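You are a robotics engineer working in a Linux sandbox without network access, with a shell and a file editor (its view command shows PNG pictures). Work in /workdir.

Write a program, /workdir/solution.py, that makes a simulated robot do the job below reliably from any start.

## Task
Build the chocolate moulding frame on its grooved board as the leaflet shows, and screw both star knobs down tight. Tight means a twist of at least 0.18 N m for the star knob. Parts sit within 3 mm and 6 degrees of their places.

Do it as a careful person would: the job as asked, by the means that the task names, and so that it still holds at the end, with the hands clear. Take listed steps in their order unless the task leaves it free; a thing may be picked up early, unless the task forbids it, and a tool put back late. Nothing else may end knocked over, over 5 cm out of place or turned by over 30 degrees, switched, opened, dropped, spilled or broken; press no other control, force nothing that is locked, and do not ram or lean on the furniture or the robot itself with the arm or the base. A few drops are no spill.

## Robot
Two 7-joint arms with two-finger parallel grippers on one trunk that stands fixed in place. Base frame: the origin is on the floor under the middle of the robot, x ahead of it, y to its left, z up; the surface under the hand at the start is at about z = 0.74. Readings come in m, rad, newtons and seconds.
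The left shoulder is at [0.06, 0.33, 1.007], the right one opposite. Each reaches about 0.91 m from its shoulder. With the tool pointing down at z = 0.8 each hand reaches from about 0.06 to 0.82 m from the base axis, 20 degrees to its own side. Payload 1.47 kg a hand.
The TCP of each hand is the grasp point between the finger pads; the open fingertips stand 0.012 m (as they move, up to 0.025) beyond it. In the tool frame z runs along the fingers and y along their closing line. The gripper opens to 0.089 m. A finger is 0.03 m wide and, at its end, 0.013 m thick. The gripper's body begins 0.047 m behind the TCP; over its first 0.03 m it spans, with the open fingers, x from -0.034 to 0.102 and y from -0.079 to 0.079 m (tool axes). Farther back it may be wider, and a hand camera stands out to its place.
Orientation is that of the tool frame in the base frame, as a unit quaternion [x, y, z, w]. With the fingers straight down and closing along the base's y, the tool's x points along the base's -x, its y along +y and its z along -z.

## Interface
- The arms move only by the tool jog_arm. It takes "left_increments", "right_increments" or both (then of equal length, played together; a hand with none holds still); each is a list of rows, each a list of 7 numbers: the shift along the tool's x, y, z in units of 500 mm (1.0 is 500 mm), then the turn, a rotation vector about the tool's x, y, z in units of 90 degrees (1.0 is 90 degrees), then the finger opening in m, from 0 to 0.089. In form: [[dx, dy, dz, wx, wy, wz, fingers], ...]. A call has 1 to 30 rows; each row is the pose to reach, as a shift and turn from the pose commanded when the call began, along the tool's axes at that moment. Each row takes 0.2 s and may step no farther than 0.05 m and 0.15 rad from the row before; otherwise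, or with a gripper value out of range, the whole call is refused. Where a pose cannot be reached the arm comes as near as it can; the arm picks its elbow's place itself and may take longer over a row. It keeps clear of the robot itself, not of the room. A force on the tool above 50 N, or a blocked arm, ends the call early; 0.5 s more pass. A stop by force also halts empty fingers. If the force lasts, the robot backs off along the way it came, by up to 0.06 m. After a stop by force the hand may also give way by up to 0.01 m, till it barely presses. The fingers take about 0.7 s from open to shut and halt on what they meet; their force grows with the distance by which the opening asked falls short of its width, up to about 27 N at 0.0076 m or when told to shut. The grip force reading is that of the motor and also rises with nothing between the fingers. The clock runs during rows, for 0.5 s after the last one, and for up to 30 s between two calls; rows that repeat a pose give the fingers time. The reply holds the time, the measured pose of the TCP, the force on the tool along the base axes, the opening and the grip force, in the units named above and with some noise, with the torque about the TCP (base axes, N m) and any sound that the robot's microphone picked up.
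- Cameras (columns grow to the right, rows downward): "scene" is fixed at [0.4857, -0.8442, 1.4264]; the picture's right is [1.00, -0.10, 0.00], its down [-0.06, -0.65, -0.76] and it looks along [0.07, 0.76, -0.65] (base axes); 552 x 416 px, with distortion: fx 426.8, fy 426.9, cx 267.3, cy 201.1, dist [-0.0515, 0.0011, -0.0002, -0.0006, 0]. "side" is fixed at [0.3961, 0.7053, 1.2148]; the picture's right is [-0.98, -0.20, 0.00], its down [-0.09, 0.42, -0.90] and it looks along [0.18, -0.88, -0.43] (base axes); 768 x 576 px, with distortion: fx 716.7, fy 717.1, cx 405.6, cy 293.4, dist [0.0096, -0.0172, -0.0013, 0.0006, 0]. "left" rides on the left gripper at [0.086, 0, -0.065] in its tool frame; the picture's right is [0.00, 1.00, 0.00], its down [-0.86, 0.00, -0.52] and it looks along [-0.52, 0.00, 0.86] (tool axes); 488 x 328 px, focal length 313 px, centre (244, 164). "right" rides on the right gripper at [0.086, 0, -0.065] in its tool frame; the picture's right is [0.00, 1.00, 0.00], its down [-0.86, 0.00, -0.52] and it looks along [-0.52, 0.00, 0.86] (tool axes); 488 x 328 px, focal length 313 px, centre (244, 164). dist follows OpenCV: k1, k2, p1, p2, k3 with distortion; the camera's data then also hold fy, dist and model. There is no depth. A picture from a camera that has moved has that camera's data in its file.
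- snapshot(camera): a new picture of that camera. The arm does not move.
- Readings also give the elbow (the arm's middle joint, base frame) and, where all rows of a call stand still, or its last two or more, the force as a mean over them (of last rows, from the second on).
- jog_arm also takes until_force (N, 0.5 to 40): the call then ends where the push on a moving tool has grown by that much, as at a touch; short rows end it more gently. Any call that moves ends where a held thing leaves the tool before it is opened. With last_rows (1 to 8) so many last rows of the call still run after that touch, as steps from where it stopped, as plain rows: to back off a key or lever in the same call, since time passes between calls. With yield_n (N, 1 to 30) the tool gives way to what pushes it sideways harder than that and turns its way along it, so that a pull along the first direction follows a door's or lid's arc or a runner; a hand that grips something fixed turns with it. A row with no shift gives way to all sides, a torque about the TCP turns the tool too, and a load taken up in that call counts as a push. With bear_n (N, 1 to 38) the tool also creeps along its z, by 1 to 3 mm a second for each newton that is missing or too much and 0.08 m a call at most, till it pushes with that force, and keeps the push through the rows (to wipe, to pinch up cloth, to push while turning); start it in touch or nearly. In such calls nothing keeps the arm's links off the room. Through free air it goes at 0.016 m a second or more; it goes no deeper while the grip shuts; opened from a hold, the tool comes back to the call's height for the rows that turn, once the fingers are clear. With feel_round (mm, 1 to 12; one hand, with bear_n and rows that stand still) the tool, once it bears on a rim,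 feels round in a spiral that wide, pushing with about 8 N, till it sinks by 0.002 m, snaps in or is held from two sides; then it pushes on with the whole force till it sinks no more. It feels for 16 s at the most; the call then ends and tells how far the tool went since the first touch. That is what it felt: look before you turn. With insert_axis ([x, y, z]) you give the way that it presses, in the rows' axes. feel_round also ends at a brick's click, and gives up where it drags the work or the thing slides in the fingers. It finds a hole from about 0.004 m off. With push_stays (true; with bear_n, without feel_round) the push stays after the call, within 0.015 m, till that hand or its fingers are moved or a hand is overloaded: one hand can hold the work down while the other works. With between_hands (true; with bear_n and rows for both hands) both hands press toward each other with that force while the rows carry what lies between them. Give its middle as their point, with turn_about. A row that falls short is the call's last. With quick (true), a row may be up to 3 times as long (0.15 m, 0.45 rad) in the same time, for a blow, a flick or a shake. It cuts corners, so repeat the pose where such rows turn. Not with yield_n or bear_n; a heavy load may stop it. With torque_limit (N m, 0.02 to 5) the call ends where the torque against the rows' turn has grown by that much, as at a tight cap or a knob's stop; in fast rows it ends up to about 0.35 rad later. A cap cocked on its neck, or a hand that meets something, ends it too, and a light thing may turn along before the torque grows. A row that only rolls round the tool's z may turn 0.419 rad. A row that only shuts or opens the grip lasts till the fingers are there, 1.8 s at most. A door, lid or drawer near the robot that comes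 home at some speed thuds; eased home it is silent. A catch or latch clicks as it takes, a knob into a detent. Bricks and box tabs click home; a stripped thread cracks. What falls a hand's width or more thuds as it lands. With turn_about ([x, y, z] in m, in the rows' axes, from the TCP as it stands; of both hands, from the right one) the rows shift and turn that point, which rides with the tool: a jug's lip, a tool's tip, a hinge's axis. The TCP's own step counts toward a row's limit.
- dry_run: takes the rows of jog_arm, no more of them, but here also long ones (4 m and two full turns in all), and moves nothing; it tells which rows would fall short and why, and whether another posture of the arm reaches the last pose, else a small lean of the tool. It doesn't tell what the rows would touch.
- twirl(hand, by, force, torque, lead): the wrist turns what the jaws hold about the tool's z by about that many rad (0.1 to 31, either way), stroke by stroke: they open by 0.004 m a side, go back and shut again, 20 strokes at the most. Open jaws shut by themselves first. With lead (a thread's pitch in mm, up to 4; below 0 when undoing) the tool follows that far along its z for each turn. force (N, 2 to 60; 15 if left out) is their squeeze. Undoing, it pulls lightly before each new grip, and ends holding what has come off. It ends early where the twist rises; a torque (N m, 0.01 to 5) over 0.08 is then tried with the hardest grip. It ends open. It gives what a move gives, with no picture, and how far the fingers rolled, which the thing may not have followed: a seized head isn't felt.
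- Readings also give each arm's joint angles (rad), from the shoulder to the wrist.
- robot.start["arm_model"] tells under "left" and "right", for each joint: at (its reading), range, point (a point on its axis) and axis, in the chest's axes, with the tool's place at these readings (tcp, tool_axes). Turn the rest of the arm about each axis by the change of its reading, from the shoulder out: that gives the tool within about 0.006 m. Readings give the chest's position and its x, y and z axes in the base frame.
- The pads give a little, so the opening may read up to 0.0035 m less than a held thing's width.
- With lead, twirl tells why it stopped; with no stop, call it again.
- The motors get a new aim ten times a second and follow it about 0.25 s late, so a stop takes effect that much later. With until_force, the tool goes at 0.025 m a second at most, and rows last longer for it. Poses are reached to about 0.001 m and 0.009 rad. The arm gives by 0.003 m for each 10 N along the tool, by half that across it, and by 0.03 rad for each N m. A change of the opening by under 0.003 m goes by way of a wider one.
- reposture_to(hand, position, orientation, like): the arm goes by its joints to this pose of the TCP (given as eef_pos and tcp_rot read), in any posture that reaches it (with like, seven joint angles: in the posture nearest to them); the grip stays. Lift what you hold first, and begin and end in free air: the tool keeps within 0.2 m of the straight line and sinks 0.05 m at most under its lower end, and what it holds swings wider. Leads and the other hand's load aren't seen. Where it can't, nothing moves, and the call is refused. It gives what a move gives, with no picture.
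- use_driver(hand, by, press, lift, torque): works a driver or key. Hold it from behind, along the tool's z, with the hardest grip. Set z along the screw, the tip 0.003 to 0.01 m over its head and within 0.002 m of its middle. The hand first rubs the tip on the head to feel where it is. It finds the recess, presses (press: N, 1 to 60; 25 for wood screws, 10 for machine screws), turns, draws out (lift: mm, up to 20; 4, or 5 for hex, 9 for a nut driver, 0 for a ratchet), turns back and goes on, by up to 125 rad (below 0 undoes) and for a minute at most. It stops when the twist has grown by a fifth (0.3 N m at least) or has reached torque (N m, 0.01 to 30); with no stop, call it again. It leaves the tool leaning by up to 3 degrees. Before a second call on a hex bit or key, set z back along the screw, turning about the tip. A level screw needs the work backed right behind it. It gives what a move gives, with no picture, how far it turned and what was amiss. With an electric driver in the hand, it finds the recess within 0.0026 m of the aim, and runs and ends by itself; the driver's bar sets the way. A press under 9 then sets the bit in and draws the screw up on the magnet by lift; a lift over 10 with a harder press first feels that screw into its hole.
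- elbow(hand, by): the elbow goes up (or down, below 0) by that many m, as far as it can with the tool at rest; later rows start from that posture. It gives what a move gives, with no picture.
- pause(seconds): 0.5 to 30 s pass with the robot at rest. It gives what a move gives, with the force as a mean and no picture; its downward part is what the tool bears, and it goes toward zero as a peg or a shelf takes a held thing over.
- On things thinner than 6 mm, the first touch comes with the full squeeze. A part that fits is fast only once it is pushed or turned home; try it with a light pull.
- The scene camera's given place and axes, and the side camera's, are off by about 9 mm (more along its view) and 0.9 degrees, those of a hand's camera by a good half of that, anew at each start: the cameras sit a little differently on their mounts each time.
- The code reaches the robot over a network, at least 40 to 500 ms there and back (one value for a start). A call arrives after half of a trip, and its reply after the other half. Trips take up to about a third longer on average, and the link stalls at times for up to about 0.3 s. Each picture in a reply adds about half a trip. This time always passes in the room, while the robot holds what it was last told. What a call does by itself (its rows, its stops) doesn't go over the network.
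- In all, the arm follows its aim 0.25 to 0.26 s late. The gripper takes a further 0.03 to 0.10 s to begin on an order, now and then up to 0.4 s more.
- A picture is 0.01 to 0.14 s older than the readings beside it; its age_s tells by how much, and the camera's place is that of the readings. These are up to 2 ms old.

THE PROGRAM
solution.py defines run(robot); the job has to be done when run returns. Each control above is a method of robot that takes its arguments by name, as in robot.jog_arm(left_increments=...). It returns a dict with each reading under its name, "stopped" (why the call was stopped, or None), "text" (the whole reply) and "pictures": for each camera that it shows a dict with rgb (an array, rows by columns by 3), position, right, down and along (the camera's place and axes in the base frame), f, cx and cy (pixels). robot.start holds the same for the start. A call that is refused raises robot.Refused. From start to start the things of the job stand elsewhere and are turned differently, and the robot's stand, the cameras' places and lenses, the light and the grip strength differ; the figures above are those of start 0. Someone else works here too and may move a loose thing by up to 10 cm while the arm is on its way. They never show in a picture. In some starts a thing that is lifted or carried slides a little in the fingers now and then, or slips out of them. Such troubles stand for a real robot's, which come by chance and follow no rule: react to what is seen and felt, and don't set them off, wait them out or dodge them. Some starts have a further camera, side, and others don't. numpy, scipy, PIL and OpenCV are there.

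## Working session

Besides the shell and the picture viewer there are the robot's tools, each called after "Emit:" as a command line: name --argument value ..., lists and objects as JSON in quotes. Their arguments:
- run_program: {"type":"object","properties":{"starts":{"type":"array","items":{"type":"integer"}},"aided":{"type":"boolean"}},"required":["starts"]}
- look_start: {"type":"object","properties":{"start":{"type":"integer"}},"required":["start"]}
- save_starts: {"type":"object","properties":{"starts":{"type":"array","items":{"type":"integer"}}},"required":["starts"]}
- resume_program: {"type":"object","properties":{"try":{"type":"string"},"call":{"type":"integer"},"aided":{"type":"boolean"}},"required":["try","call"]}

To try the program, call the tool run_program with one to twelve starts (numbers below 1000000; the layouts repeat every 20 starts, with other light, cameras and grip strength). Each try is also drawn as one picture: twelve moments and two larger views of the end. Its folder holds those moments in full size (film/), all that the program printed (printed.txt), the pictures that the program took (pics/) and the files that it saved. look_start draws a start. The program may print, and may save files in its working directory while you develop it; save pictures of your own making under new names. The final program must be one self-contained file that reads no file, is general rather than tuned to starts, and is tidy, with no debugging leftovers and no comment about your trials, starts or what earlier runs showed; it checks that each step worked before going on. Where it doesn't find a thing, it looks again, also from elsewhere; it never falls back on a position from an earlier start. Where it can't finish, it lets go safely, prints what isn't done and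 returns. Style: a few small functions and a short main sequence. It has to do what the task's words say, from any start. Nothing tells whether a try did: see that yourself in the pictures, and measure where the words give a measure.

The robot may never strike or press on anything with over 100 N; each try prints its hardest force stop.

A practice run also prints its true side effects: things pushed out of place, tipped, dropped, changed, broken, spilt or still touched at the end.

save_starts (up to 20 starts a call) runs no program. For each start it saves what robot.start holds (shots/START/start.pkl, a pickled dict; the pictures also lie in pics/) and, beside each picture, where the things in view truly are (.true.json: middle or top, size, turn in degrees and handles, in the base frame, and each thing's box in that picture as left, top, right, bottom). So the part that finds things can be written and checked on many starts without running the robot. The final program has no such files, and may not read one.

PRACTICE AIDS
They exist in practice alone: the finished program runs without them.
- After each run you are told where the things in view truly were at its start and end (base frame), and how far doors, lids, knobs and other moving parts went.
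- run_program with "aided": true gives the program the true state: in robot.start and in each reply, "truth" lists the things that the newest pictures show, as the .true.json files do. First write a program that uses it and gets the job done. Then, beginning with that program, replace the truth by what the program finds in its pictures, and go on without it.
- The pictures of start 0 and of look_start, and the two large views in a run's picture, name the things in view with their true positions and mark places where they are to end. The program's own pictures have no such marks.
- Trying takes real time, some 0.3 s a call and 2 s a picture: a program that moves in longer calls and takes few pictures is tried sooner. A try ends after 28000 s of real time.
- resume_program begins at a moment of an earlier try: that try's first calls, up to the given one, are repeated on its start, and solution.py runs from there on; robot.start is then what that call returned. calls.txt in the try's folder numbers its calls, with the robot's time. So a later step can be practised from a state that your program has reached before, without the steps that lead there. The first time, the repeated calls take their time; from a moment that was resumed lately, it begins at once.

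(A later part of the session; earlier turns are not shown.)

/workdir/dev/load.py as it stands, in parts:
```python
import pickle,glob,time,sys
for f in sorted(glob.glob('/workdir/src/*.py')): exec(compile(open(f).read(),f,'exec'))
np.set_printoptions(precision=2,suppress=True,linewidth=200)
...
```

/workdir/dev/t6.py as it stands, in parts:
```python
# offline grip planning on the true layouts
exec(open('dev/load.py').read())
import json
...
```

```bash
cd /workdir; export OMP_NUM_THREADS=1 OPENBLAS_NUM_THREADS=1; python3 dev/t6.py 0 1 2 3 4 5 6 7 8 9 > /tmp/new1.txt & (cd /workdir; sed "s#/workdir/src/#/workdir/dev/src_022/#" dev/load.py > /tmp/load_old.py; sed "s#dev/load.py#/tmp/load_old.py#" dev/t6.py > /tmp/t6old.py; python3 /tmp/t6old.py $(seq 0 19) > /tmp/old.txt); wait; python3 dev/t6.py $(seq 10 19) >> /tmp/new1.txt; diff <(sed -E 's/ [0-9.]+$//' /tmp/old.txt) <(sed -E 's/ [0-9.]+$//' /tmp/new1.txt); awk '{print $NF}' /tmp/new1.txt | tr '\n' ' '
```

```text
7,20d6
< 6 es:l30 | cs:l30 | cs:l30 | cs:l30 | es:l30 | sr:r80 | dr:r80 | sr:r80 | cb:r0 | cb:r-0 | sk:r0 | sk:r0
< 7 es:l30 | cs:l30 | cs:l30 | cs:l-30 | es:l30 | sr:l80 | dr:l80 | sr:l80 | cb:r0 | cb:r-0 | sk:r0 | sk:r-0 L0.06
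< 8 es:l30 | cs:l30 | cs:l30 | cs:l30 | es:l30 | sr:r80 | dr:r80 | sr:r80 | cb:r-0 | cb:r0 | sk:r-0 | sk:r0
< 9 es:l30 | cs:l30 | cs:l30 | cs:l30 | es:l30 | sr:r80 | dr:r80 | sr:r25 p0.30 L0.24 | cb:r0 | cb:r0 | sk:r0 | sk:r0
< 10 es:l30 | cs:l30 | cs:l30 | cs:l30 | es:l30 | sr:l80 | dr:l79 p0.15 | sr:l80 L0.18 | cb:r0 | cb:r0 L0.06 turn1.7 | sk:r0 | sk:r0
< 11 es:l30 | cs:l30 | cs:l30 | cs:l30 | es:l30 | sr:r80 | dr:r80 | sr:r80 L0.06 | cb:r0 | cb:r0 | sk:r0 | sk:r0
< 12 es:l-30 | cs:l30 | cs:l30 | cs:l30 | es:l30 | sr:r80 | dr:r80 | sr:r80 L0.18 | cb:r30 | cb:r0 | sk:r0 | sk:r0
< 13 es:l30 | cs:l30 | cs:l30 | cs:l30 p0.15 | es:l30 | sr:r80 | dr:r80 | sr:r80 | cb:r0 | cb:r0 | sk:r0 | sk:r0
< 14 es:l30 | cs:l30 | cs:l30 | cs:l30 | es:l30 | sr:r80 | dr:r80 | sr:r80 | cb:r0 | cb:r0 | sk:r0 | sk:r-0
< 15 es:l30 | cs:l30 | cs:l30 | cs:l30 | es:l30 | sr:r80 | dr:r80 | sr:r80 | cb:r0 | cb:r0 | sk:r0 | sk:r0
< 16 es:l30 | cs:l30 | cs:l30 | cs:l30 | es:l30 | sr:r80 | dr:r80 | sr:r80 L0.06 | cb:r0 | cb:r-0 | sk:r0 | sk:r0
< 17 es:r-30 | cs:r-30 | cs:l-30 | cs:l30 | es:l30 | sr:r80 | dr:r79 p0.15 L0.06 | sr:r27 L0.30 | cb:r-0 | cb:r3 p-0.45 | sk:r0 | sk:r0
< 18 es:l-30 | cs:l30 | cs:l30 | cs:l30 | es:l30 | sr:r80 | dr:r80 | sr:r80 | cb:r0 | cb:r-0 | sk:r0 | sk:r-0
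< 19 es:r30 | cs:r30 | cs:l-30 | cs:l30 turn1.9 | es:l30 | sr:r80 | dr:l79 p0.15 L0.24 | sr:r80 | cb:r0 | cb:r0 | sk:r0 | sk:r0
9.1 9.8 9.2 14.3 10.2 9.3 Traceback (most recent call last):
  File "/workdir/dev/t6.py", line 20, in <module>
    g=choose_grip(b,p,seat,lambda:0); tcp=p.frame@g.leant
  File "/workdir/src/e_grips.py", line 74, in choose_grip
    total = cost - 30 * play + 0.4 + crowding(tcp, opening, here)
                                     ~~~~~~~~^^^^^^^^^^^^^^^^^^^^
  File "/workdir/src/e_grips.py", line 35, in crowding
    room = min(np.max([back - x, x - front, near - abs(y), abs(y) - far, z - end], axis=0).min()
               for (back, front), (near, far), end in hand)
  File "/workdir/src/e_grips.py", line 35, in <genexpr>
    room = min(np.max([back - x, x - front, near - abs(y), abs(y) - far, z - end], axis=0).min()
               ~~~~~~~~~~~~~~~~~~~~~~~~~~~~~~~~~~~~~~~~~~~~~~~~~~~~~~~~~~~~~~~~~~~~~~~~~~~~~~~^^
    return umr_minimum(a, axis, None, out, keepdims, initial, where)
ValueError: zero-size array to reduction operation minimum which has no identity
Traceback (most recent call last):
  File "/workdir/dev/t6.py", line 20, in <module>
    g=choose_grip(b,p,seat,lambda:0); tcp=p.frame@g.leant
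  File "/workdir/src/e_grips.py", line 74, in choose_grip
    total = cost - 30 * play + 0.4 + crowding(tcp, opening, here)
                                     ~~~~~~~~^^^^^^^^^^^^^^^^^^^^
  File "/workdir/src/e_grips.py", line 35, in crowding
    room = min(np.max([back - x, x - front, near - abs(y), abs(y) - far, z - end], axis=0).min()
  File "/workdir/src/e_grips.py", line 35, in <genexpr>
    room = min(np.max([back - x, x - front, near - abs(y), abs(y) - far, z - end], axis=0).min()
               ~~~~~~~~~~~~~~~~~~~~~~~~~~~~~~~~~~~~~~~~~~~~~~~~~~~~~~~~~~~~~~~~~~~~~~~~~~~~~~~^^
ValueError: zero-size array to reduction operation minimum which has no identity
```

```bash
cd /workdir; ls; wc -l src/*.py; cat src/e_grips.py
```

```text
dev
pics
runs
shots
solution.py
src
start0
  208 src/a_motion.py
  176 src/b_shapes.py
  307 src/c_vision.py
  189 src/d_bench.py
  171 src/e_grips.py
  283 src/f_main.py
 1334 total


# ---------------------------------------------------------------- choosing grips

# hold is the tool's pose in the part's frame. The fingers may come at it leant, and right it as they shut.
Grip = namedtuple("Grip", "arm hold leant width opening firm", defaults=[True])
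LEANS = sorted(np.arange(-7, 8) * 0.06, key=abs)
PITCHES = (0, 0.15, -0.15, 0.3, -0.3, 0.45, 0.6)


def section(kind, side):
    """Width and height where the fingers take a part from this side."""
    return abs(side[:3, :3].T @ (kind.size - UP * kind.lips))[1:]


def finger_depth(kind, side, lean):
    """How deep the fingers take a part; at a flat one the lower finger goes on until it meets the table."""
    return min(kind.depth, abs(side[:3, 2] @ kind.size) + 0.002 - (section(kind, side)[0] / 2 + 0.011) * abs(lean))


def hold_on(kind, side, offset, pitch=0.0, lean=0.0):
    """The tool in a part's frame, upright and leant: offset toward the camera's side, pitch raises that side."""
    height, depth = section(kind, side)[1], finger_depth(kind, side, lean)
    pads = pose(UP * kind.lips / 2) @ side @ pose((-offset, 0, (height - depth) / 2))
    tool = pose(UP * (0.015 * abs(np.sin(pitch)) - depth / 2), (0, pitch, 0)) @ FINGERS_DOWN @ pose(-UP * fingertip(0))
    return pads @ tool, pads @ pose(turn=(lean, 0, 0)) @ tool


def crowding(tcp, opening, points):
    """A cost that grows as the hand comes within 3 mm of the points."""
    x, y, z = apply(inv(tcp), points).T
    tip, inner = fingertip(opening), opening / 2
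    hand = ((span(0.030), (inner, inner + 0.011), tip), (span(0.032), (inner, inner + 0.015), tip - 0.012),
            (span(0.036), (inner, inner + 0.028), -0.012), ((-0.034, 0.11), (-1, 0.079), -0.047))
    room = min(np.max([back - x, x - front, near - abs(y), abs(y) - far, z - end], axis=0).min()
               for (back, front), (near, far), end in hand)
    return 1e5 * max(0.003 - room, 0) ** 2


def seat_pose(arm, hold, target, start):
    """The tool pose, if any, that brings a held part to its target: with the least turn from start,
    or for a knob with the most room to turn it clockwise."""
    liked = 3 * np.pi if target.kind is KNOB else arm.angles(start)[0]
    poses = filter(arm.reaches, (target.frame @ turn @ hold for turn in target.kind.turns))
    return min(poses, key=lambda tcp: abs(arm.angles(tcp)[0] - liked), default=None)


def choose_grip(bench, part, seat, chance):
    """The easiest grip that lifts the part and, where that can be, also serves to seat it."""
    kind, side, target = part.kind, upper_side(part.frame), bench.seated(seat)
    here, there, width = bench.obstacles(part), bench.obstacles(target), section(kind, side)[0]
    bites = {lean: finger_depth(kind, side, lean) - width / 2 * abs(lean) for lean in LEANS}
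    leans = [lean for lean in LEANS if bites[lean] > 0.004]
    best = np.inf, None
    for lean, pitch, (rank, offset), turn, arm in product(
            leans, PITCHES, enumerate(kind.offsets), kind.turns, bench.arms):
        firm = part.upright() or bites[lean] > 0.008
        cost = 0.15 * rank + abs(pitch) + abs(lean) * (3 + 30 * abs(offset)) + 3 * (not firm) + chance()
        if cost > best[0]:
            continue
        hold, leant = hold_on(kind, side @ turn, offset, pitch, lean)
        tcp = part.frame @ leant
        if not arm.reaches(tcp):
            continue
        cost += arm.stretch(tcp) + 3 * max((tcp @ CAMERA)[0, 3] - bench.board.frame[0, 3] - 0.22, 0)
        if not part.upright():
            cost += 9 * (offset < 0.02)
        elif kind is seat.kind:
            end = None if kind is KNOB and pitch else seat_pose(arm, hold, target, tcp)
            cost += 4 if end is None else min(0.2 * abs(arm.angles(end)[0] - arm.angles(tcp)[0])
                                              + crowding(end, width + 0.006, there), 4)
        for play in (0.013, 0.007):
            opening = width + play + kind.depth * abs(lean)
            total = cost - 30 * play + 0.4 + crowding(tcp, opening, here)
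            if total < best[0]:
                best = total, Grip(arm, hold, leant, width, opening, firm)
    if not best[1]:
        raise Stuck(f"the {kind.name} is out of reach")
    return best[1]


def righting_grip(bench, knob, chance):
    """A grip on a fallen knob, by its hub or its rim, from which the hand can tip it far, best toward upright."""
    axis, points, grips = knob.frame[:3, 2], bench.obstacles(knob), []
    flat = axis[2] < -0.8
    width, level = (0.018, -0.007) if flat else (0.034, 0.005)
    yaws = yaw_of(bench.board.frame) + np.arange(16) * np.pi / 8 if flat else np.arctan2(axis[1], axis[0]) + (0, np.pi)
    for arm, yaw, pitch, lean, play in product(
            bench.arms, yaws, (-0.42, -0.25, 0, 0.25, 0.5), (0,) if flat else (0, 0.2, -0.2), (0.016, 0.008)):
        pads = pose(apply(knob.frame, UP * level), UP * yaw) @ pose(turn=(lean, 0, 0)) @ pose(turn=(0, pitch, 0))
        tcp = pads @ FINGERS_DOWN @ pose(-UP * 0.021)
        if arm.reaches(tcp):
            hold, backward = inv(knob.frame) @ tcp, tcp[:2, 0] @ axis[:2] < -0.5
            cost = pitch + 5 * abs(lean) - 30 * play + arm.stretch(tcp) + crowding(tcp, width + play, points)
            grips.append((cost + 4 * backward + chance(), Grip(arm, hold, hold, width, width + play)))
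    if not grips:
        raise Stuck("the star knob is out of reach")
    return min(grips, key=lambda option: option[0])[1]


def bears_pressing(part):
    """Whether a part lies so that a fingertip on its top takes it along; any other is pushed by its end."""
    side = upper_side(part.frame)
    width, height = section(part.kind, side)
    return part.kind is KNOB or ((part.frame @ side)[2, 2] > 0.99 and width > height)


def touches(part, along, across):
    """Where the shut fingertips may meet a part to shift it, from its middle."""
    length, height = part.kind.size[0], section(part.kind, upper_side(part.frame))[1]
    if bears_pressing(part):
        return [(0, 0, height / 2)] if along or across else []
    if across or not along:
        return []
    return block([-np.sign(along) * (length / 2 + 0.019)], (0, -0.006, 0.006), (0.005 - height / 2, 0.002))


def sliding_way(bench, part, chance):
    """An arm, its first tool pose and the shift that bring a hemmed-in part to where the fingers have more room."""
    points = np.vstack([bench.obstacles(part), clutter_near(part, bench.overview, 0.12)])
    level, ways = pose(part.frame[:3, 3], UP * yaw_of(part.frame)), []
    length, width = part.kind.size[0], section(part.kind, upper_side(part.frame))[0]
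    x, y, _ = apply(inv(level), points[points[:, 2] > part.lowest() + 0.005]).T
    for along, across in product(np.arange(-4, 5) * 0.025, np.arange(-2, 3) * 0.014):
        swept = (abs(x - along / 2) < (length + abs(along)) / 2) & (abs(y - across / 2) < (width + abs(across)) / 2)
        room = max(np.hypot(x - along - offset, y - across).min(initial=width / 2 + 0.03)
                   for offset in part.kind.offsets)
        shift = level[:3, :3] @ (along, across, 0)
        for arm, quarter, touch in product(bench.arms, range(4), touches(part, along, across)):
            start = tool_pose(apply(level, touch + UP * fingertip(0)), yaw_of(level) + quarter * np.pi / 2)
            way = [pose(share * shift) @ start for share in (0, 0.5, 1)]
            if all(map(arm.reaches, way)):
                cost = np.sqrt(swept.sum()) - 300 * room + 10 * np.linalg.norm(shift) + 50 * (abs(touch[1]) + touch[2])
                cost += arm.stretch(start) + max(crowding(tcp, 0, points) for tcp in way)
                ways.append((cost + chance(), arm, start, shift))
    if not ways:
        raise Mishap(f"no fingertip gets to the {part.kind.name}")
    return min(ways, key=lambda way: way[0])[1:]


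def resting(arm):
    """The tool pose, but for its place, in which the held part lies level; a knob is tipped toward upright."""
    held = arm.held.frame
    if arm.held.kind is not KNOB:
        return pose(turn=UP * yaw_of(arm.tcp @ held)) @ inv(held @ upper_side(FINGERS_DOWN @ held))
    axis = held[:3, 2]
    pitch = (np.arctan2(axis[0], -axis[2]) + 0.5) % (2 * np.pi) - 0.5
    return tool_pose((0, 0, 0), arm.angles(arm.tcp)[0]) @ pose(turn=(0, min(pitch, 0.98), 0))


def free_spot(bench, arm):
    """A tool pose that sets the held part down on bare table, near the board and if possible in easy reach."""
    bare = np.uint8(plan_map(bench.overview, "table", TABLE) > 0.7)
    for thing in [bench.board] + bench.things():
        outline = (np.vstack(thing.solids()) - GRID[0, 0])[:, :2] / CELL
        cv2.fillConvexPoly(bare, cv2.convexHull(np.int32(outline)), 0)
    room = cv2.distanceTransform(bare, cv2.DIST_L2, 3) * CELL
    level = resting(arm)
    part = arm.held.moved(level)
    level = pose(-part.frame[:3, 3] * (1, 1, 0) + UP * (TABLE - part.lowest())) @ level
    spine = np.vstack([apply(arm.held.frame, block(np.linspace(*span(part.kind.size[0]), 12), [0], [0])),
                       block([0], [0], (0, -0.04, -0.08))])
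    away = np.linalg.norm((GRID - arm.shoulder)[..., :2], axis=2)
    for reach, margin in product((0.62, 0.68, 0.9), (0.045, 0.03, 0.018)):
        places = GRID[::3, ::3][((room > margin) & (away < reach))[::3, ::3]]
        for place, turn in product(places[np.argsort(np.linalg.norm(places - bench.board.frame[:3, 3], axis=1))],
                                   (0, 0.4, -0.4, 0.8, -0.8, 1.2, -1.2, 1.57, -1.57)):
            tcp = pose(place, UP * turn) @ level
            if sample(room, (apply(tcp, spine) - GRID[0, 0])[None, :, :2] / CELL).min() > margin and arm.reaches(tcp):
                return tcp
    raise Stuck(f"there is no room to put the {part.kind.name} down")
```

```bash
cd /workdir; cat src/d_bench.py
```

```text
# ---------------------------------------------------------------- keeping track of the table

NEAR = np.array([0.002, 0.002, 0.001, 0.005, 0.005, 0.015])


def photo(arm, scale=1.0):
    return View(arm, arm.robot.snapshot(camera=arm.side)["pictures"][arm.side], scale)


def yaw_of(frame):
    return np.arctan2(frame[1, 0], frame[0, 0])


def convincing(fit):
    return fit.score > 0.5


def clutter_near(thing, views, reach=0.045):
    """Points at a holder's height wherever the table isn't bare within reach of a thing."""
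    bare = np.max([plan_map([view], "table", TABLE) for view in views], axis=0)
    cells = GRID[cv2.dilate(bare, np.ones((3, 3))) < 0.3]
    outside = (abs(apply(inv(thing.frame), cells + UP * thing.frame[2, 3])) - thing.kind.size / 2).max(1)
    return cells[(outside > 0.005) & (outside < reach)] + UP * (TABLE + 0.016)


class Bench:
    """The arms and what they have seen: the board, its filled seats and the loose parts."""

    def __init__(self, robot):
        self.arms = [Arm(robot, side) for side in ("left", "right")]
        self.board, self.filled, self.loose = None, [], []
        self.overview, self.surveys, self.clutter = [], 0, np.zeros((0, 3))
        self.random = np.random.default_rng(0)

    def seated(self, seat):
        return Thing(seat.kind, self.board.frame @ pose(seat.place[:3], UP * seat.place[3]))

    def empty(self):
        return [seat for seat in SEATS if seat not in self.filled]

    def things(self):
        return [self.seated(seat) for seat in self.filled] + self.loose

    def others(self, thing):
        return [other for other in self.things() if not same_place(thing, other)]

    def on_board(self, thing):
        points = apply(inv(self.board.frame) @ thing.frame, thing.kind.edges[:, 0])
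        return ((abs(points[:, :2]) < BOARD.size[:2] / 2).all(1) & (points[:, 2] > 0)).any()

    def obstacles(self, thing):
        """Points on all that a hand at this thing could meet."""
        top = block(np.linspace(*span(0.316), 40), np.linspace(*span(0.2), 26), [0])
        faces = [apply(other.frame, other.kind.edges[:, 0] * inward)
                 for other in self.others(thing) for inward in ((1, 1, 1), (1, 0.33, 1), (1, 1, 0.33))]
        points = np.vstack([apply(self.board.frame, np.vstack([top, *STUDS])), self.clutter, *faces])
        return points[np.linalg.norm(points - thing.frame[:3, 3], axis=1) < 0.24]

    def unhidden(self, thing, views):
        """The views, blind wherever something else may hide the thing."""
        solids = [solid for other in self.others(thing) if other.highest() > thing.highest() - 0.004
                  for solid in other.solids()]
        return [view.without(solids) for view in views]

    def use(self, arm):
        """Send the other arm out of this one's way."""
        for other in self.arms:
            if other is not arm:
                other.travel(other.home)
        return arm

    def look(self, arm, tcp):
        self.use(arm).opening = OPEN
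        arm.travel(tcp)
        return photo(arm)

    def around(self, thing):
        """Two close views of a thing, from both its sides as far as an arm gets there."""
        middle, away = thing.frame[:3, 3], 0.19 + 0.25 * thing.kind.size[0]
        arms = sorted(self.arms, key=lambda arm: np.linalg.norm(arm.shoulder - middle))
        for pitch, arm, side in product((0.4, 0.25, 0.55, 0.1, 0.7, -0.05, 0.85, -0.2), arms, (0, 1, 0.5, 1.5)):
            yaw = yaw_of(thing.frame) + (side + 0.5) * np.pi
            poses = [viewpoint(middle, away, yaw, pitch - less) for less in (0.7, 0)]
            if all(map(arm.reaches, poses)) and (side % 1 == 0 or thing.kind is KNOB or pitch < 0):
                return [self.look(arm, tcp) for tcp in poses]
        raise Mishap(f"no camera gets near the {thing.kind.name}")

    def sweep(self):
        """Pictures of the whole table from above, from other places each time."""
        shift = 0.03 * np.sin(2.0 * self.surveys)
        self.surveys += 1
        stops = ((0.42, 0.38), (0.58, 0.38), (0.74, 0.38), (0.74, 0.1), (0.58, 0.1), (0.42, 0.1))
        self.overview = [self.look(arm, viewpoint((x + shift, y * arm.sign + shift, TABLE), 0.42, np.pi, 0))
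                         for arm in self.arms for x, y in stops]

    def calibrate(self, board):
        """Fit the board and the mounts of both cameras to views from all round it."""
        views = []
        for arm in self.arms[::-1]:
            for away, yaw, pitch in ((0.25, 4.0, 0.75), (0.27, 2.9, 0.45), (0.3, 1.57, 0.1), (0.26, 0.2, 0.7)):
                poses = [viewpoint(board.frame[:3, 3] + (0, arm.sign * shift, 0), away, yaw * arm.sign, pitch)
                         for shift in np.arange(0, 0.2, 0.02)]
                views += [self.look(arm, tcp) for tcp in list(filter(arm.reaches, poses))[:1]]
        for arm in self.arms:
            arm.mount = np.eye(4)
        align(board, views, FLAT, (24, 16, 10, 6, 4, 3, 2, 2), self.arms)

    def find_board(self):
        known = [self.board.frame] if self.board else []
        rough = list(candidates(BOARD, "wood", self.overview, [BOARD_TOP], table_top(self.overview)))
        boards = [Thing(BOARD, frame) for frame in known + rough[:3]]
        if not boards:
            raise Mishap("the board is not in sight")
        board = max(boards, key=lambda board: align(board, self.overview, FLAT, (16, 10, 6, 4, 2)))
        ahead = self.board.frame[:3, 0] if self.board else (0, 1, 0)
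        board.frame = max((board.frame @ turn for turn in BOARD.turns), key=lambda frame: frame[:3, 0] @ ahead)
        if not self.board:
            self.calibrate(board)
            if board.score < 0.7:
                raise Mishap("the board doesn't fit its pictures")
        self.board = board

    def survey(self):
        """Find everything anew, and make sure that the uppermost seated parts are still in place."""
        self.sweep()
        self.find_board()
        self.loose = []
        for seat in [seat for seat in self.filled if seat.step == self.filled[-1].step]:
            if not self.holds(seat):
                self.filled.remove(seat)
        seated = [solid for seat in self.filled for solid in self.seated(seat).solids()]
        wanted = [seat.kind for seat in self.empty()]
        found = detect(dict.fromkeys(wanted), [view.without(seated) for view in self.overview], self.board)
        if wanted[0] is KNOB:
            found[:0] = filter(convincing, [self.occupant(self.empty()[0])])
        self.loose = [thing for k, thing in enumerate(found)
                      if sum(better.kind is thing.kind for better in found[:k]) < wanted.count(thing.kind)]

    def refit_board(self, views):
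        board = Thing(BOARD, self.board.frame)
        if align(board, self.unhidden(board, views), NEAR, (6, 4, 2, 2)) > 0.4:
            self.board = board

    def on_stud(self, thing, seat):
        offset = inv(self.seated(seat).frame) @ thing.frame
        return thing.kind is seat.kind is KNOB and offset[2, 2] > 0.98 and np.linalg.norm(offset[:2, 3]) < 0.003

    def sits(self, thing, seat):
        """Whether a fitted thing lies in a seat, well within what the job allows."""
        offset = inv(self.seated(seat).frame) @ thing.frame
        rise = offset[2, 3] + abs(offset[2, 0]) * thing.kind.size[0] / 2
        return (thing.kind is seat.kind and thing.score > 0.45 and offset[2, 2] > 0.995 and -0.004 < rise < 0.0028
                and np.linalg.norm(offset[:2, 3]) < 0.0028 and (seat.kind is KNOB or abs(offset[1, 0]) < 0.07))

    def unmoved(self, view):
        """Whether a picture shows the board and its parts where they were."""
        things = [self.board] + [self.seated(seat) for seat in self.filled]
        return confirmed([(thing, *self.unhidden(thing, [view])) for thing in things], 3) > 0.55

    def occupant(self, seat):
        """The best fit of a seat's part to new pictures of that seat."""
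        expected = self.seated(seat)
        views = self.around(expected)
        self.refit_board([view.without(expected.solids()) for view in views])
        return identify(seat.kind, self.seated(seat).frame, self.unhidden(expected, views), self.board)

    def holds(self, seat):
        return self.sits(self.occupant(seat), seat)

    def inspect(self, part):
        """A close fit of a loose part, which takes its place in the list."""
        views = self.around(part)
        fit = identify(part.kind, part.frame, self.unhidden(part, views), self.board)
        if not convincing(fit):
            raise Mishap(f"the {part.kind.name} is not where it was seen")
        self.loose[self.loose.index(part)], self.clutter = fit, clutter_near(fit, views)
        return fit

    def next_part(self, seat):
        """What lies astray on the board comes first, else the part nearest to the seat."""
        strays = [thing for thing in self.loose if self.on_board(thing)]
        if strays:
            return self.inspect(max(strays, key=Thing.highest))
        parts = [thing for thing in self.loose if thing.kind is seat.kind]
        if not parts:
            raise Mishap(f"no {seat.kind.name} is in sight")
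        return self.inspect(min(parts, key=lambda thing: distance(thing.frame, self.seated(seat).frame)))
```

```bash
cd /workdir; cat src/f_main.py; cat dev/exp9.py; cat dev/t6.py
```

```text
# ---------------------------------------------------------------- handling

TWIST = 0.3
THREAD_PITCH = 1.25
NUDGES = 0.0012 * np.array([(0, 0, 0), (1, 0, 0), (-1, 0, 0), (0, 1, 0), (0, -1, 0), (2, 0, 0), (-2, 0, 0),
                            (1, 1, 0), (-1, -1, 0), (1, -1, 0), (-1, 1, 0), (0, 2, 0), (0, -2, 0)])


def close_on(part, grip):
    """Feel the way to a part and shut the fingers on it, if they get deep enough."""
    arm, start, goal = grip.arm, grip.arm.tcp, part.frame @ grip.leant
    if not arm.move(goal, step=0.004, until_force=6):
        arm.grip(grip.width + 0.005)
        arm.move(goal, step=0.002, until_force=4)
    if distance(arm.tcp, goal) < 0.009:
        arm.grip(0.0)
        if abs(arm.gap - grip.width) < (0.006 if part.kind is KNOB else 0.003):
            arm.held = Thing(part.kind, pose((inv(arm.tcp) @ goal)[:3, 3] * (1, 0, 1)) @ inv(grip.hold))
            return
        arm.grip(max(grip.opening, arm.gap + 0.006))
    arm.move(start, step=0.008)
    raise Mishap(f"the fingers didn't get hold of the {part.kind.name}")


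def grasp(bench, part, grip):
    """Take hold of a part after a last look at it; gives the way out."""
    arm = bench.use(grip.arm)
    arm.opening = grip.opening
    out = unit(np.cross((part.frame @ grip.leant)[:3, 1], np.cross(UP, (part.frame @ grip.leant)[:3, 1])))
    arm.travel(pose(0.05 * out) @ part.frame @ grip.leant)
    view, = bench.unhidden(part, [photo(arm, 0.6)])
    align(part, [view], NEAR, (6, 4, 2))
    if confirmed([(part, view)]) < 0.45:
        raise Mishap(f"the {part.kind.name} has been moved")
    arm.settle(pose(0.022 * out) @ part.frame @ grip.leant)
    close_on(part, grip)
    bench.loose.remove(part)
    return out


def lift(arm, out):
    if not arm.move(pose(0.03 * out) @ arm.tcp, step=0.005, until_force=15):
        arm.release()
        raise Mishap("a part is caught and won't lift")


def slide_free(bench, part, chance):
    """Slide a part that leaves the fingers no room away from what hems it in."""
    arm, start, shift = sliding_way(bench, part, chance)
    bench.use(arm).opening = 0.0
    arm.travel(raised(start, 0.045))
    arm.move(start, step=0.003, until_force=3)
    way = [pose(share * shift + UP * 0.001) @ arm.tcp for share in np.linspace(-0.3, 1, 28).clip(0)]
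    arm.play(way, **{"bear_n": 5} if bears_pressing(part) else {"until_force": 8})
    arm.move(aloft(arm.tcp), step=0.01)


def fit_in_hand(held, tcp, views):
    """Where pictures show the held part: as it was unless sagging between the pads fits clearly better."""
    best, was, closing = held.moved(tcp), tcp @ held.frame, abs(held.frame[1, :3])
    slack = np.r_[0.0005 + 0.005 * np.maximum(abs(was[2, :3]), len(views) > 1) * (1 - closing), 0.004 + 0.08 * closing]
    align(best, views, np.minimum(slack, [0.001] * 3 + [0.005] * 3), (6, 4, 2))
    best.score = confirmed([(best, view) for view in views]) + 0.1
    for sag, pitch in product((0, 0.005), (0, -0.1, 0.1, -0.25, 0.25)):
        if best.score < 0.95:
            fit = held.moved(raised(tcp, -sag) @ pose(UP * 0.018, (0, pitch, 0)) @ pose(-UP * 0.018))
            align(fit, views, slack, (10, 6, 4, 2))
            unlikely = 0.3 * np.linalg.norm(turn_of(inv(fit.frame) @ was)) + 20 * max((fit.frame - was)[2, 3], 0)
            fit.score = confirmed([(fit, view) for view in views]) - unlikely
            best = max(best, fit, key=lambda thing: thing.score)
    return best


def look_in_hand(arm, *other_views):
    """See how the held part sits in the fingers by now; gives the hand's own picture without the part."""
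    view = photo(arm, 0.5)
    part = fit_in_hand(arm.held, arm.tcp, [view, *[other.without(fingers(arm)) for other in other_views]])
    if part.score < 0.45:
        raise Mishap(f"the {part.kind.name} sits askew in the fingers")
    slide = inv(arm.tcp) @ part.frame @ inv(arm.held.frame)
    shift, pitch = (apply(slide, UP * 0.018) - UP * 0.018) * (1, 0, 1), turn_of(slide) * (0, 1, 0)
    shift *= np.linalg.norm(shift) > 0.002
    pitch *= np.linalg.norm(pitch) * part.kind.size[0] > 0.005
    arm.held = arm.held.moved(pose(UP * 0.018 + shift, pitch) @ pose(-UP * 0.018))
    return view.without(part.solids())


def put_aside(bench, arm):
    goal = free_spot(bench, bench.use(arm))
    arm.travel(raised(goal, 0.03))
    arm.move(raised(goal, -0.004), step=0.003, until_force=6)
    bench.loose.append(arm.held.moved(arm.tcp))
    arm.release()


def lower_in(arm, goal):
    """Lower the held part to its goal; where it catches on an edge, try a little to the side."""
    for nudge in NUDGES @ (goal @ arm.held.frame)[:3, :3].T:
        aim = pose(nudge) @ goal
        if nudge.any():
            arm.move(raised(aim, arm.tcp[2, 3] - goal[2, 3] + 0.003))
        arm.move(raised(aim, -0.006), step=0.003, until_force=8)
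        if arm.tcp[2, 3] < goal[2, 3] + 0.0025:
            return
    if arm.tcp[2, 3] > goal[2, 3] + 0.006:
        raise Mishap(f"the {arm.held.kind.name} won't go into its place")


def start_thread(arm, goal):
    """Feel the held knob onto its stud and turn it, jaws shut, until a light pull shows that it has caught."""
    middle = pose(arm.held.frame[:3, 3])
    for _ in range(3):
        arm.move(goal, step=0.003, until_force=4)
        arm.play([arm.tcp] * 3, bear_n=10, feel_round=4)
        for _ in range(2):
            arm.play([arm.tcp @ middle @ pose(turn=UP * 0.14 * k) @ inv(middle) for k in range(1, 15)], bear_n=8)
        before = arm.tcp
        arm.move(raised(before, 0.012), step=0.002, until_force=4)
        if distance(arm.tcp, before) < 0.006:
            return
        arm.settle(raised(goal, 0.017))
    raise Mishap("the star knob doesn't catch on its thread")


def insert(bench, arm, seat):
    """Carry the held part to its seat and lower it in; False if this grip doesn't serve."""
    for height, last in ((0.075, False), (seat.drop + 0.01, False), (seat.drop + 0.007, True)):
        goal = seat_pose(arm, inv(arm.held.frame), bench.seated(seat), arm.tcp)
        if goal is None or (seat.kind is KNOB and goal[2, 2] > -0.995):
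            return False
        if last:
            arm.settle(raised(goal, height))
        else:
            arm.travel(raised(goal, height))
            if not bench.unmoved(look_in_hand(arm)):
                raise Mishap("the board has been moved")
    if seat.kind is KNOB:
        start_thread(arm, goal)
    else:
        lower_in(arm, goal)
    return True


def twist_reached(stop):
    """The twist that twirl's reason for stopping tells of."""
    figure = re.search(r"([0-9.]+) N m", stop)
    return float(figure[1]) if figure else TWIST * ("torque" in stop)


def screw_down(arm):
    """Turn the gripped knob until it is tight."""
    arm.held, twist = None, 0.0
    for _ in range(6):
        stop = arm.read(arm.robot.twirl(hand=arm.side, by=25, lead=THREAD_PITCH, torque=TWIST))["stopped"]
        twist = twist_reached(stop or "")
        if stop and not 0 < twist < 0.25:
            break
    arm.release()
    if twist < 0.2:
        raise Mishap("the star knob didn't come tight")


def hand_over(bench, giver):
    """Pass the held part to the other hand, which takes it a quarter turn nearer to its top."""
    taker, = (arm for arm in bench.arms if arm is not giver)
    kind, upright = giver.held.kind, giver.held.frame
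    meeting = (np.clip(bench.board.frame[0, 3] + 0.05, 0.45, 0.6), 0, TRAVEL_HEIGHT + 0.01)
    facing = inv(upright) @ FINGERS_DOWN
    side = max((quarter @ turn for quarter in QUARTERS for turn in kind.turns),
               key=lambda turn: np.trace(inv(turn) @ facing))
    tilt = pose(meeting, (-giver.sign * np.pi / 4, 0, 0))
    turn = max(kind.turns[::-1], key=lambda turn: round((tilt @ turn @ inv(side))[1, 2] * taker.sign, 1))
    giver.travel(pose(meeting) @ turn @ inv(side) @ inv(upright))
    giver.travel(tilt @ turn @ inv(side) @ inv(upright))
    taken = side @ inv(turn) @ QUARTERS[giver.sign] @ turn @ kind.turns[1]
    apart = 0.085 - abs(inv(giver.held.frame)[0, 3])
    hold, _ = hold_on(kind, taken, next(offset for offset in kind.offsets + (apart,) if offset >= max(apart, 0.02)))
    width = section(kind, taken)[0]
    taker.opening = width + 0.022
    taker.travel(giver.tcp @ giver.held.frame @ hold @ pose(-UP * 0.12))
    look_in_hand(giver, photo(taker, 0.7))
    part = giver.held.moved(giver.tcp)
    taker.settle(part.frame @ hold @ pose(-UP * 0.03))
    close_on(part, Grip(taker, hold, hold, width, taker.opening))
    giver.held = None
    giver.grip(giver.gap + 0.02)
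    giver.move(giver.tcp @ pose(-UP * 0.1), step=0.015)
    bench.use(taker).travel(pose(meeting) @ turn @ kind.turns[1] @ inv(taken) @ hold)
    return taker


def carry(bench, grip, seat):
    """Bring the held part into the seat, or else to a better place on the table; True if it got to the seat."""
    arm, kind = grip.arm, grip.arm.held.kind
    while grip.firm and kind is not KNOB and arm.held.frame[2, 2] > -0.6:
        arm = hand_over(bench, arm)
    wanted = grip.firm and kind is seat.kind and not any(map(bench.on_board, bench.loose))
    if not (wanted and insert(bench, arm, seat)):
        put_aside(bench, arm)
        return False
    if kind is KNOB:
        screw_down(arm)
    else:
        arm.release()
    return True


def advance(bench, seat, tries):
    """Bring one part to the seat, or one move nearer to it; the more tries have failed, the more the way varies."""
    part, chance = bench.next_part(seat), lambda: 0.3 * min(tries, 4) * bench.random.random()
    if seat.kind is not KNOB and bench.sits(part, seat):
        bench.loose.remove(part)
        bench.filled.append(seat)
        return
    fallen = part.kind is KNOB and not part.upright()
    grip = righting_grip(bench, part, chance) if fallen else choose_grip(bench, part, seat, chance)
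    if tries and tries % 2 == 0 and crowding(part.frame @ grip.leant, grip.opening, bench.obstacles(part)) > 0.9:
        slide_free(bench, part, chance)
        raise Mishap(f"the {part.kind.name} was hemmed in")
    way_out = grasp(bench, part, grip)
    if bench.on_stud(part, seat):
        screw_down(grip.arm)
    else:
        lift(grip.arm, way_out)
        if not carry(bench, grip, seat):
            return
    if not bench.holds(seat):
        raise Mishap(f"the {seat.kind.name} is not home in its place")
    bench.filled.append(seat)


def free_hands(bench):
    for arm in bench.arms:
        if arm.held:
            put_aside(bench, arm)


def build(bench):
    """Fill the seats in the leaflet's order; after a mishap, free the hands and look at everything anew."""
    mishaps, lost = [], True
    for _ in range(120):
        if not bench.empty():
            return
        seat = bench.empty()[0]
        if mishaps.count(seat) > 12:
            break
        try:
            if lost:
                free_hands(bench)
                bench.survey()
                lost = False
            else:
                advance(bench, seat, mishaps.count(seat))
        except Mishap as why:
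            print(f"{why}; looking again")
            mishaps.append(seat)
            lost = True
    raise Stuck("the tries are used up")


def withdraw(bench):
    """Put down whatever is still held and take the hands clear of the work."""
    for arm in bench.arms:
        try:
            if arm.held:
                put_aside(bench, arm)
            arm.travel(arm.home)
        except (Mishap, Stuck, arm.robot.Refused) as why:
            print(f"The {arm.side} hand stays where it is: {why}.")


def run(robot):
    bench = Bench(robot)
    try:
        for arm in bench.arms:
            arm.unfold()
        build(bench)
        print("The frame is built and both star knobs are tight.")
    except (Mishap, Stuck, robot.Refused) as why:
        print(f"Stopped: {why}. Not done:", ", ".join(seat.kind.name for seat in bench.empty()))
    withdraw(bench)
ALWAYS = 1
def EXPERIMENT(robot):
    """whole build with parts let go on purpose: where slips come, and into narrow gaps"""
    G = globals(); rnd = np.random.default_rng(int(sum(robot.start['left_eef_pos'])*1e4 + robot.start['pictures']['left']['rgb'].sum()) % 99991)
    todo = [SEATS[k] for k in (rnd.integers(0, 5), rnd.integers(5, 8), rnd.integers(8, 10), rnd.integers(10, 12))]
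    _carry = carry
    def carry_(bench, grip, seat):
        if seat in todo and grip.arm.held.kind is seat.kind and grip.arm.held.frame[2, 2] < -0.6:
            todo.remove(seat); arm = grip.arm; t = 0
            mode = rnd.choice(['low', 'high', 'mid', 'gap'], p={2: [0, 0.2, 0.1, 0.7], 3: [0.1, 0.3, 0.2, 0.4], 4: [0.1, 0.3, 0.3, 0.3], 5: [0.2, 0.4, 0.4, 0]}[seat.step] if 'GAP' not in G else G['GAP'])
            goal = seat_pose(arm, inv(arm.held.frame), bench.seated(seat), arm.tcp); nxt = raised(arm.tcp, 0.02)
            if mode == 'gap':
                d, s = rnd.uniform(0.012, 0.022), rnd.uniform(-0.02, 0.02)
                place = {2: (0.158+d, s, 0.035, np.pi/2), 3: (s, -0.1-d, 0.035, 0), 4: (-0.158-d, s, 0.04, np.pi/2)}[seat.step]
                if seat.step == 2 and bench.filled and rnd.random() < 0.35: place = (seat.place[0]-0.028, s, 0.045, np.pi/2); mode = 'beside'
                g = seat_pose(arm, inv(arm.held.frame), bench.seated(seat._replace(place=place)), arm.tcp)
                if g is not None:
                    part = g @ arm.held.frame; g = part @ pose(turn=(rnd.choice([-1, 1])*rnd.uniform(0.3, 0.6), 0, 0)) @ inv(arm.held.frame)
                if g is None or not arm.reaches(g): mode = 'high'
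                else: arm.travel(g); nxt = arm.tcp
            if mode in ('high', 'mid'): arm.go(raised(arm.tcp, rnd.uniform(0.02, 0.07)) if mode == 'high' else aloft(arm.tcp)); nxt = raised(arm.tcp, 0.02)
            if mode == 'mid' and goal is not None:
                t = rnd.uniform(0.15, 0.8); (y0, s0), (y1, s1) = arm.angles(arm.tcp), arm.angles(goal); a, b = arm.tcp[:3, 3], aloft(goal)[:3, 3]
                arm.go(tool_pose(a+t*(b-a), y0+t*(y1-y0), s0+t*(s1-s0))); nxt = pose(unit(b-a)*0.02) @ arm.tcp
            name, arm.held, arm.opening = arm.held.kind.name, None, arm.gap+(0.03 if mode in ('gap', 'beside') else 0.006)
            arm.play([nxt]*3)
            if mode in ('gap', 'beside'): arm.move(aloft(arm.tcp))
            arm.grip(0.0)
            print('SABOTAGED', name, mode, round(t, 2), [(x['centre'], x['tilt']) for x in robot.snapshot(camera='scene').get('truth', []) if x['name'] == name and (x['tilt'] > 5 or abs(x['centre'][2]-0.779) > 0.003)])
            raise Mishap('let go')
        return _carry(bench, grip, seat)
    G['carry'] = carry_
    _run(robot)
# offline grip planning on the true layouts
exec(open('dev/load.py').read())
import json
def layout(s):
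    th={}
    for f in glob.glob(f'shots/{s}/pics/*.true.json'):
        for t in json.load(open(f))['things']: th[(t['name'],tuple(t['centre']))]=t
    th=[x for x in map(truth_thing,th.values()) if x]
    class R: start=pickle.load(open(f'shots/{s}/start.pkl','rb'))
    b=Bench(R); b.board=[t for t in th if t.kind is BOARD][0]; b.loose=[t for t in th if t.kind is not BOARD]
    if b.board.frame[1,0]<0: b.board.frame=b.board.frame@BOARD.turns[1]
    return b
if __name__=='__main__':
  for s in map(int,sys.argv[1:]):
    b=layout(s); out=[]; t0=time.time()
    b.look=lambda arm,tcp:(arm.side[0],tcp)
    for seat in SEATS:
        p=min([t for t in b.loose if t.kind is seat.kind],key=lambda t:distance(t.frame,b.seated(seat).frame))
        b.around(p); b.around(b.seated(seat))
        g=choose_grip(b,p,seat,lambda:0); tcp=p.frame@g.leant
        e=seat_pose(g.arm,g.hold,b.seated(seat),tcp) if p.upright() else None
        h=inv(g.hold); pitch=np.arcsin(-h[2,0]*np.sign(h[0,0]))if p.kind is not KNOB else np.arccos(min(-h[2,2],1)); lean=np.linalg.norm(turn_of(inv(g.hold)@g.leant))
        txt=f"{p.kind.name[0]}{p.kind.name.split()[1][0]}:{g.arm.side[0]}{-(g.hold[:3,3]+0.025*g.hold[:3,2])@g.hold[:3,0]*-1000:.0f}"
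        if abs(pitch)>.01: txt+=f" p{pitch:.2f}"
        if lean>.01: txt+=f" L{lean:.2f}"
        c=crowding(tcp,g.opening,b.obstacles(p))
        if c>0.1: txt+=f" crowd{c:.1f}"
        if g.opening-g.width<0.012: txt+=" tight"
        if e is None: txt+=" RELAY"
        else:
            d=abs(g.arm.angles(e)[0]-g.arm.angles(tcp)[0]); c=crowding(e,g.width+.006,b.obstacles(b.seated(seat)))
            if d>1.6: txt+=f" turn{d:.1f}"
            if c>0.1: txt+=f" seatcrowd{c:.1f}"
        out.append(txt); b.loose.remove(p); b.filled.append(seat)
    print(s,' | '.join(out),round(time.time()-t0,1))
```

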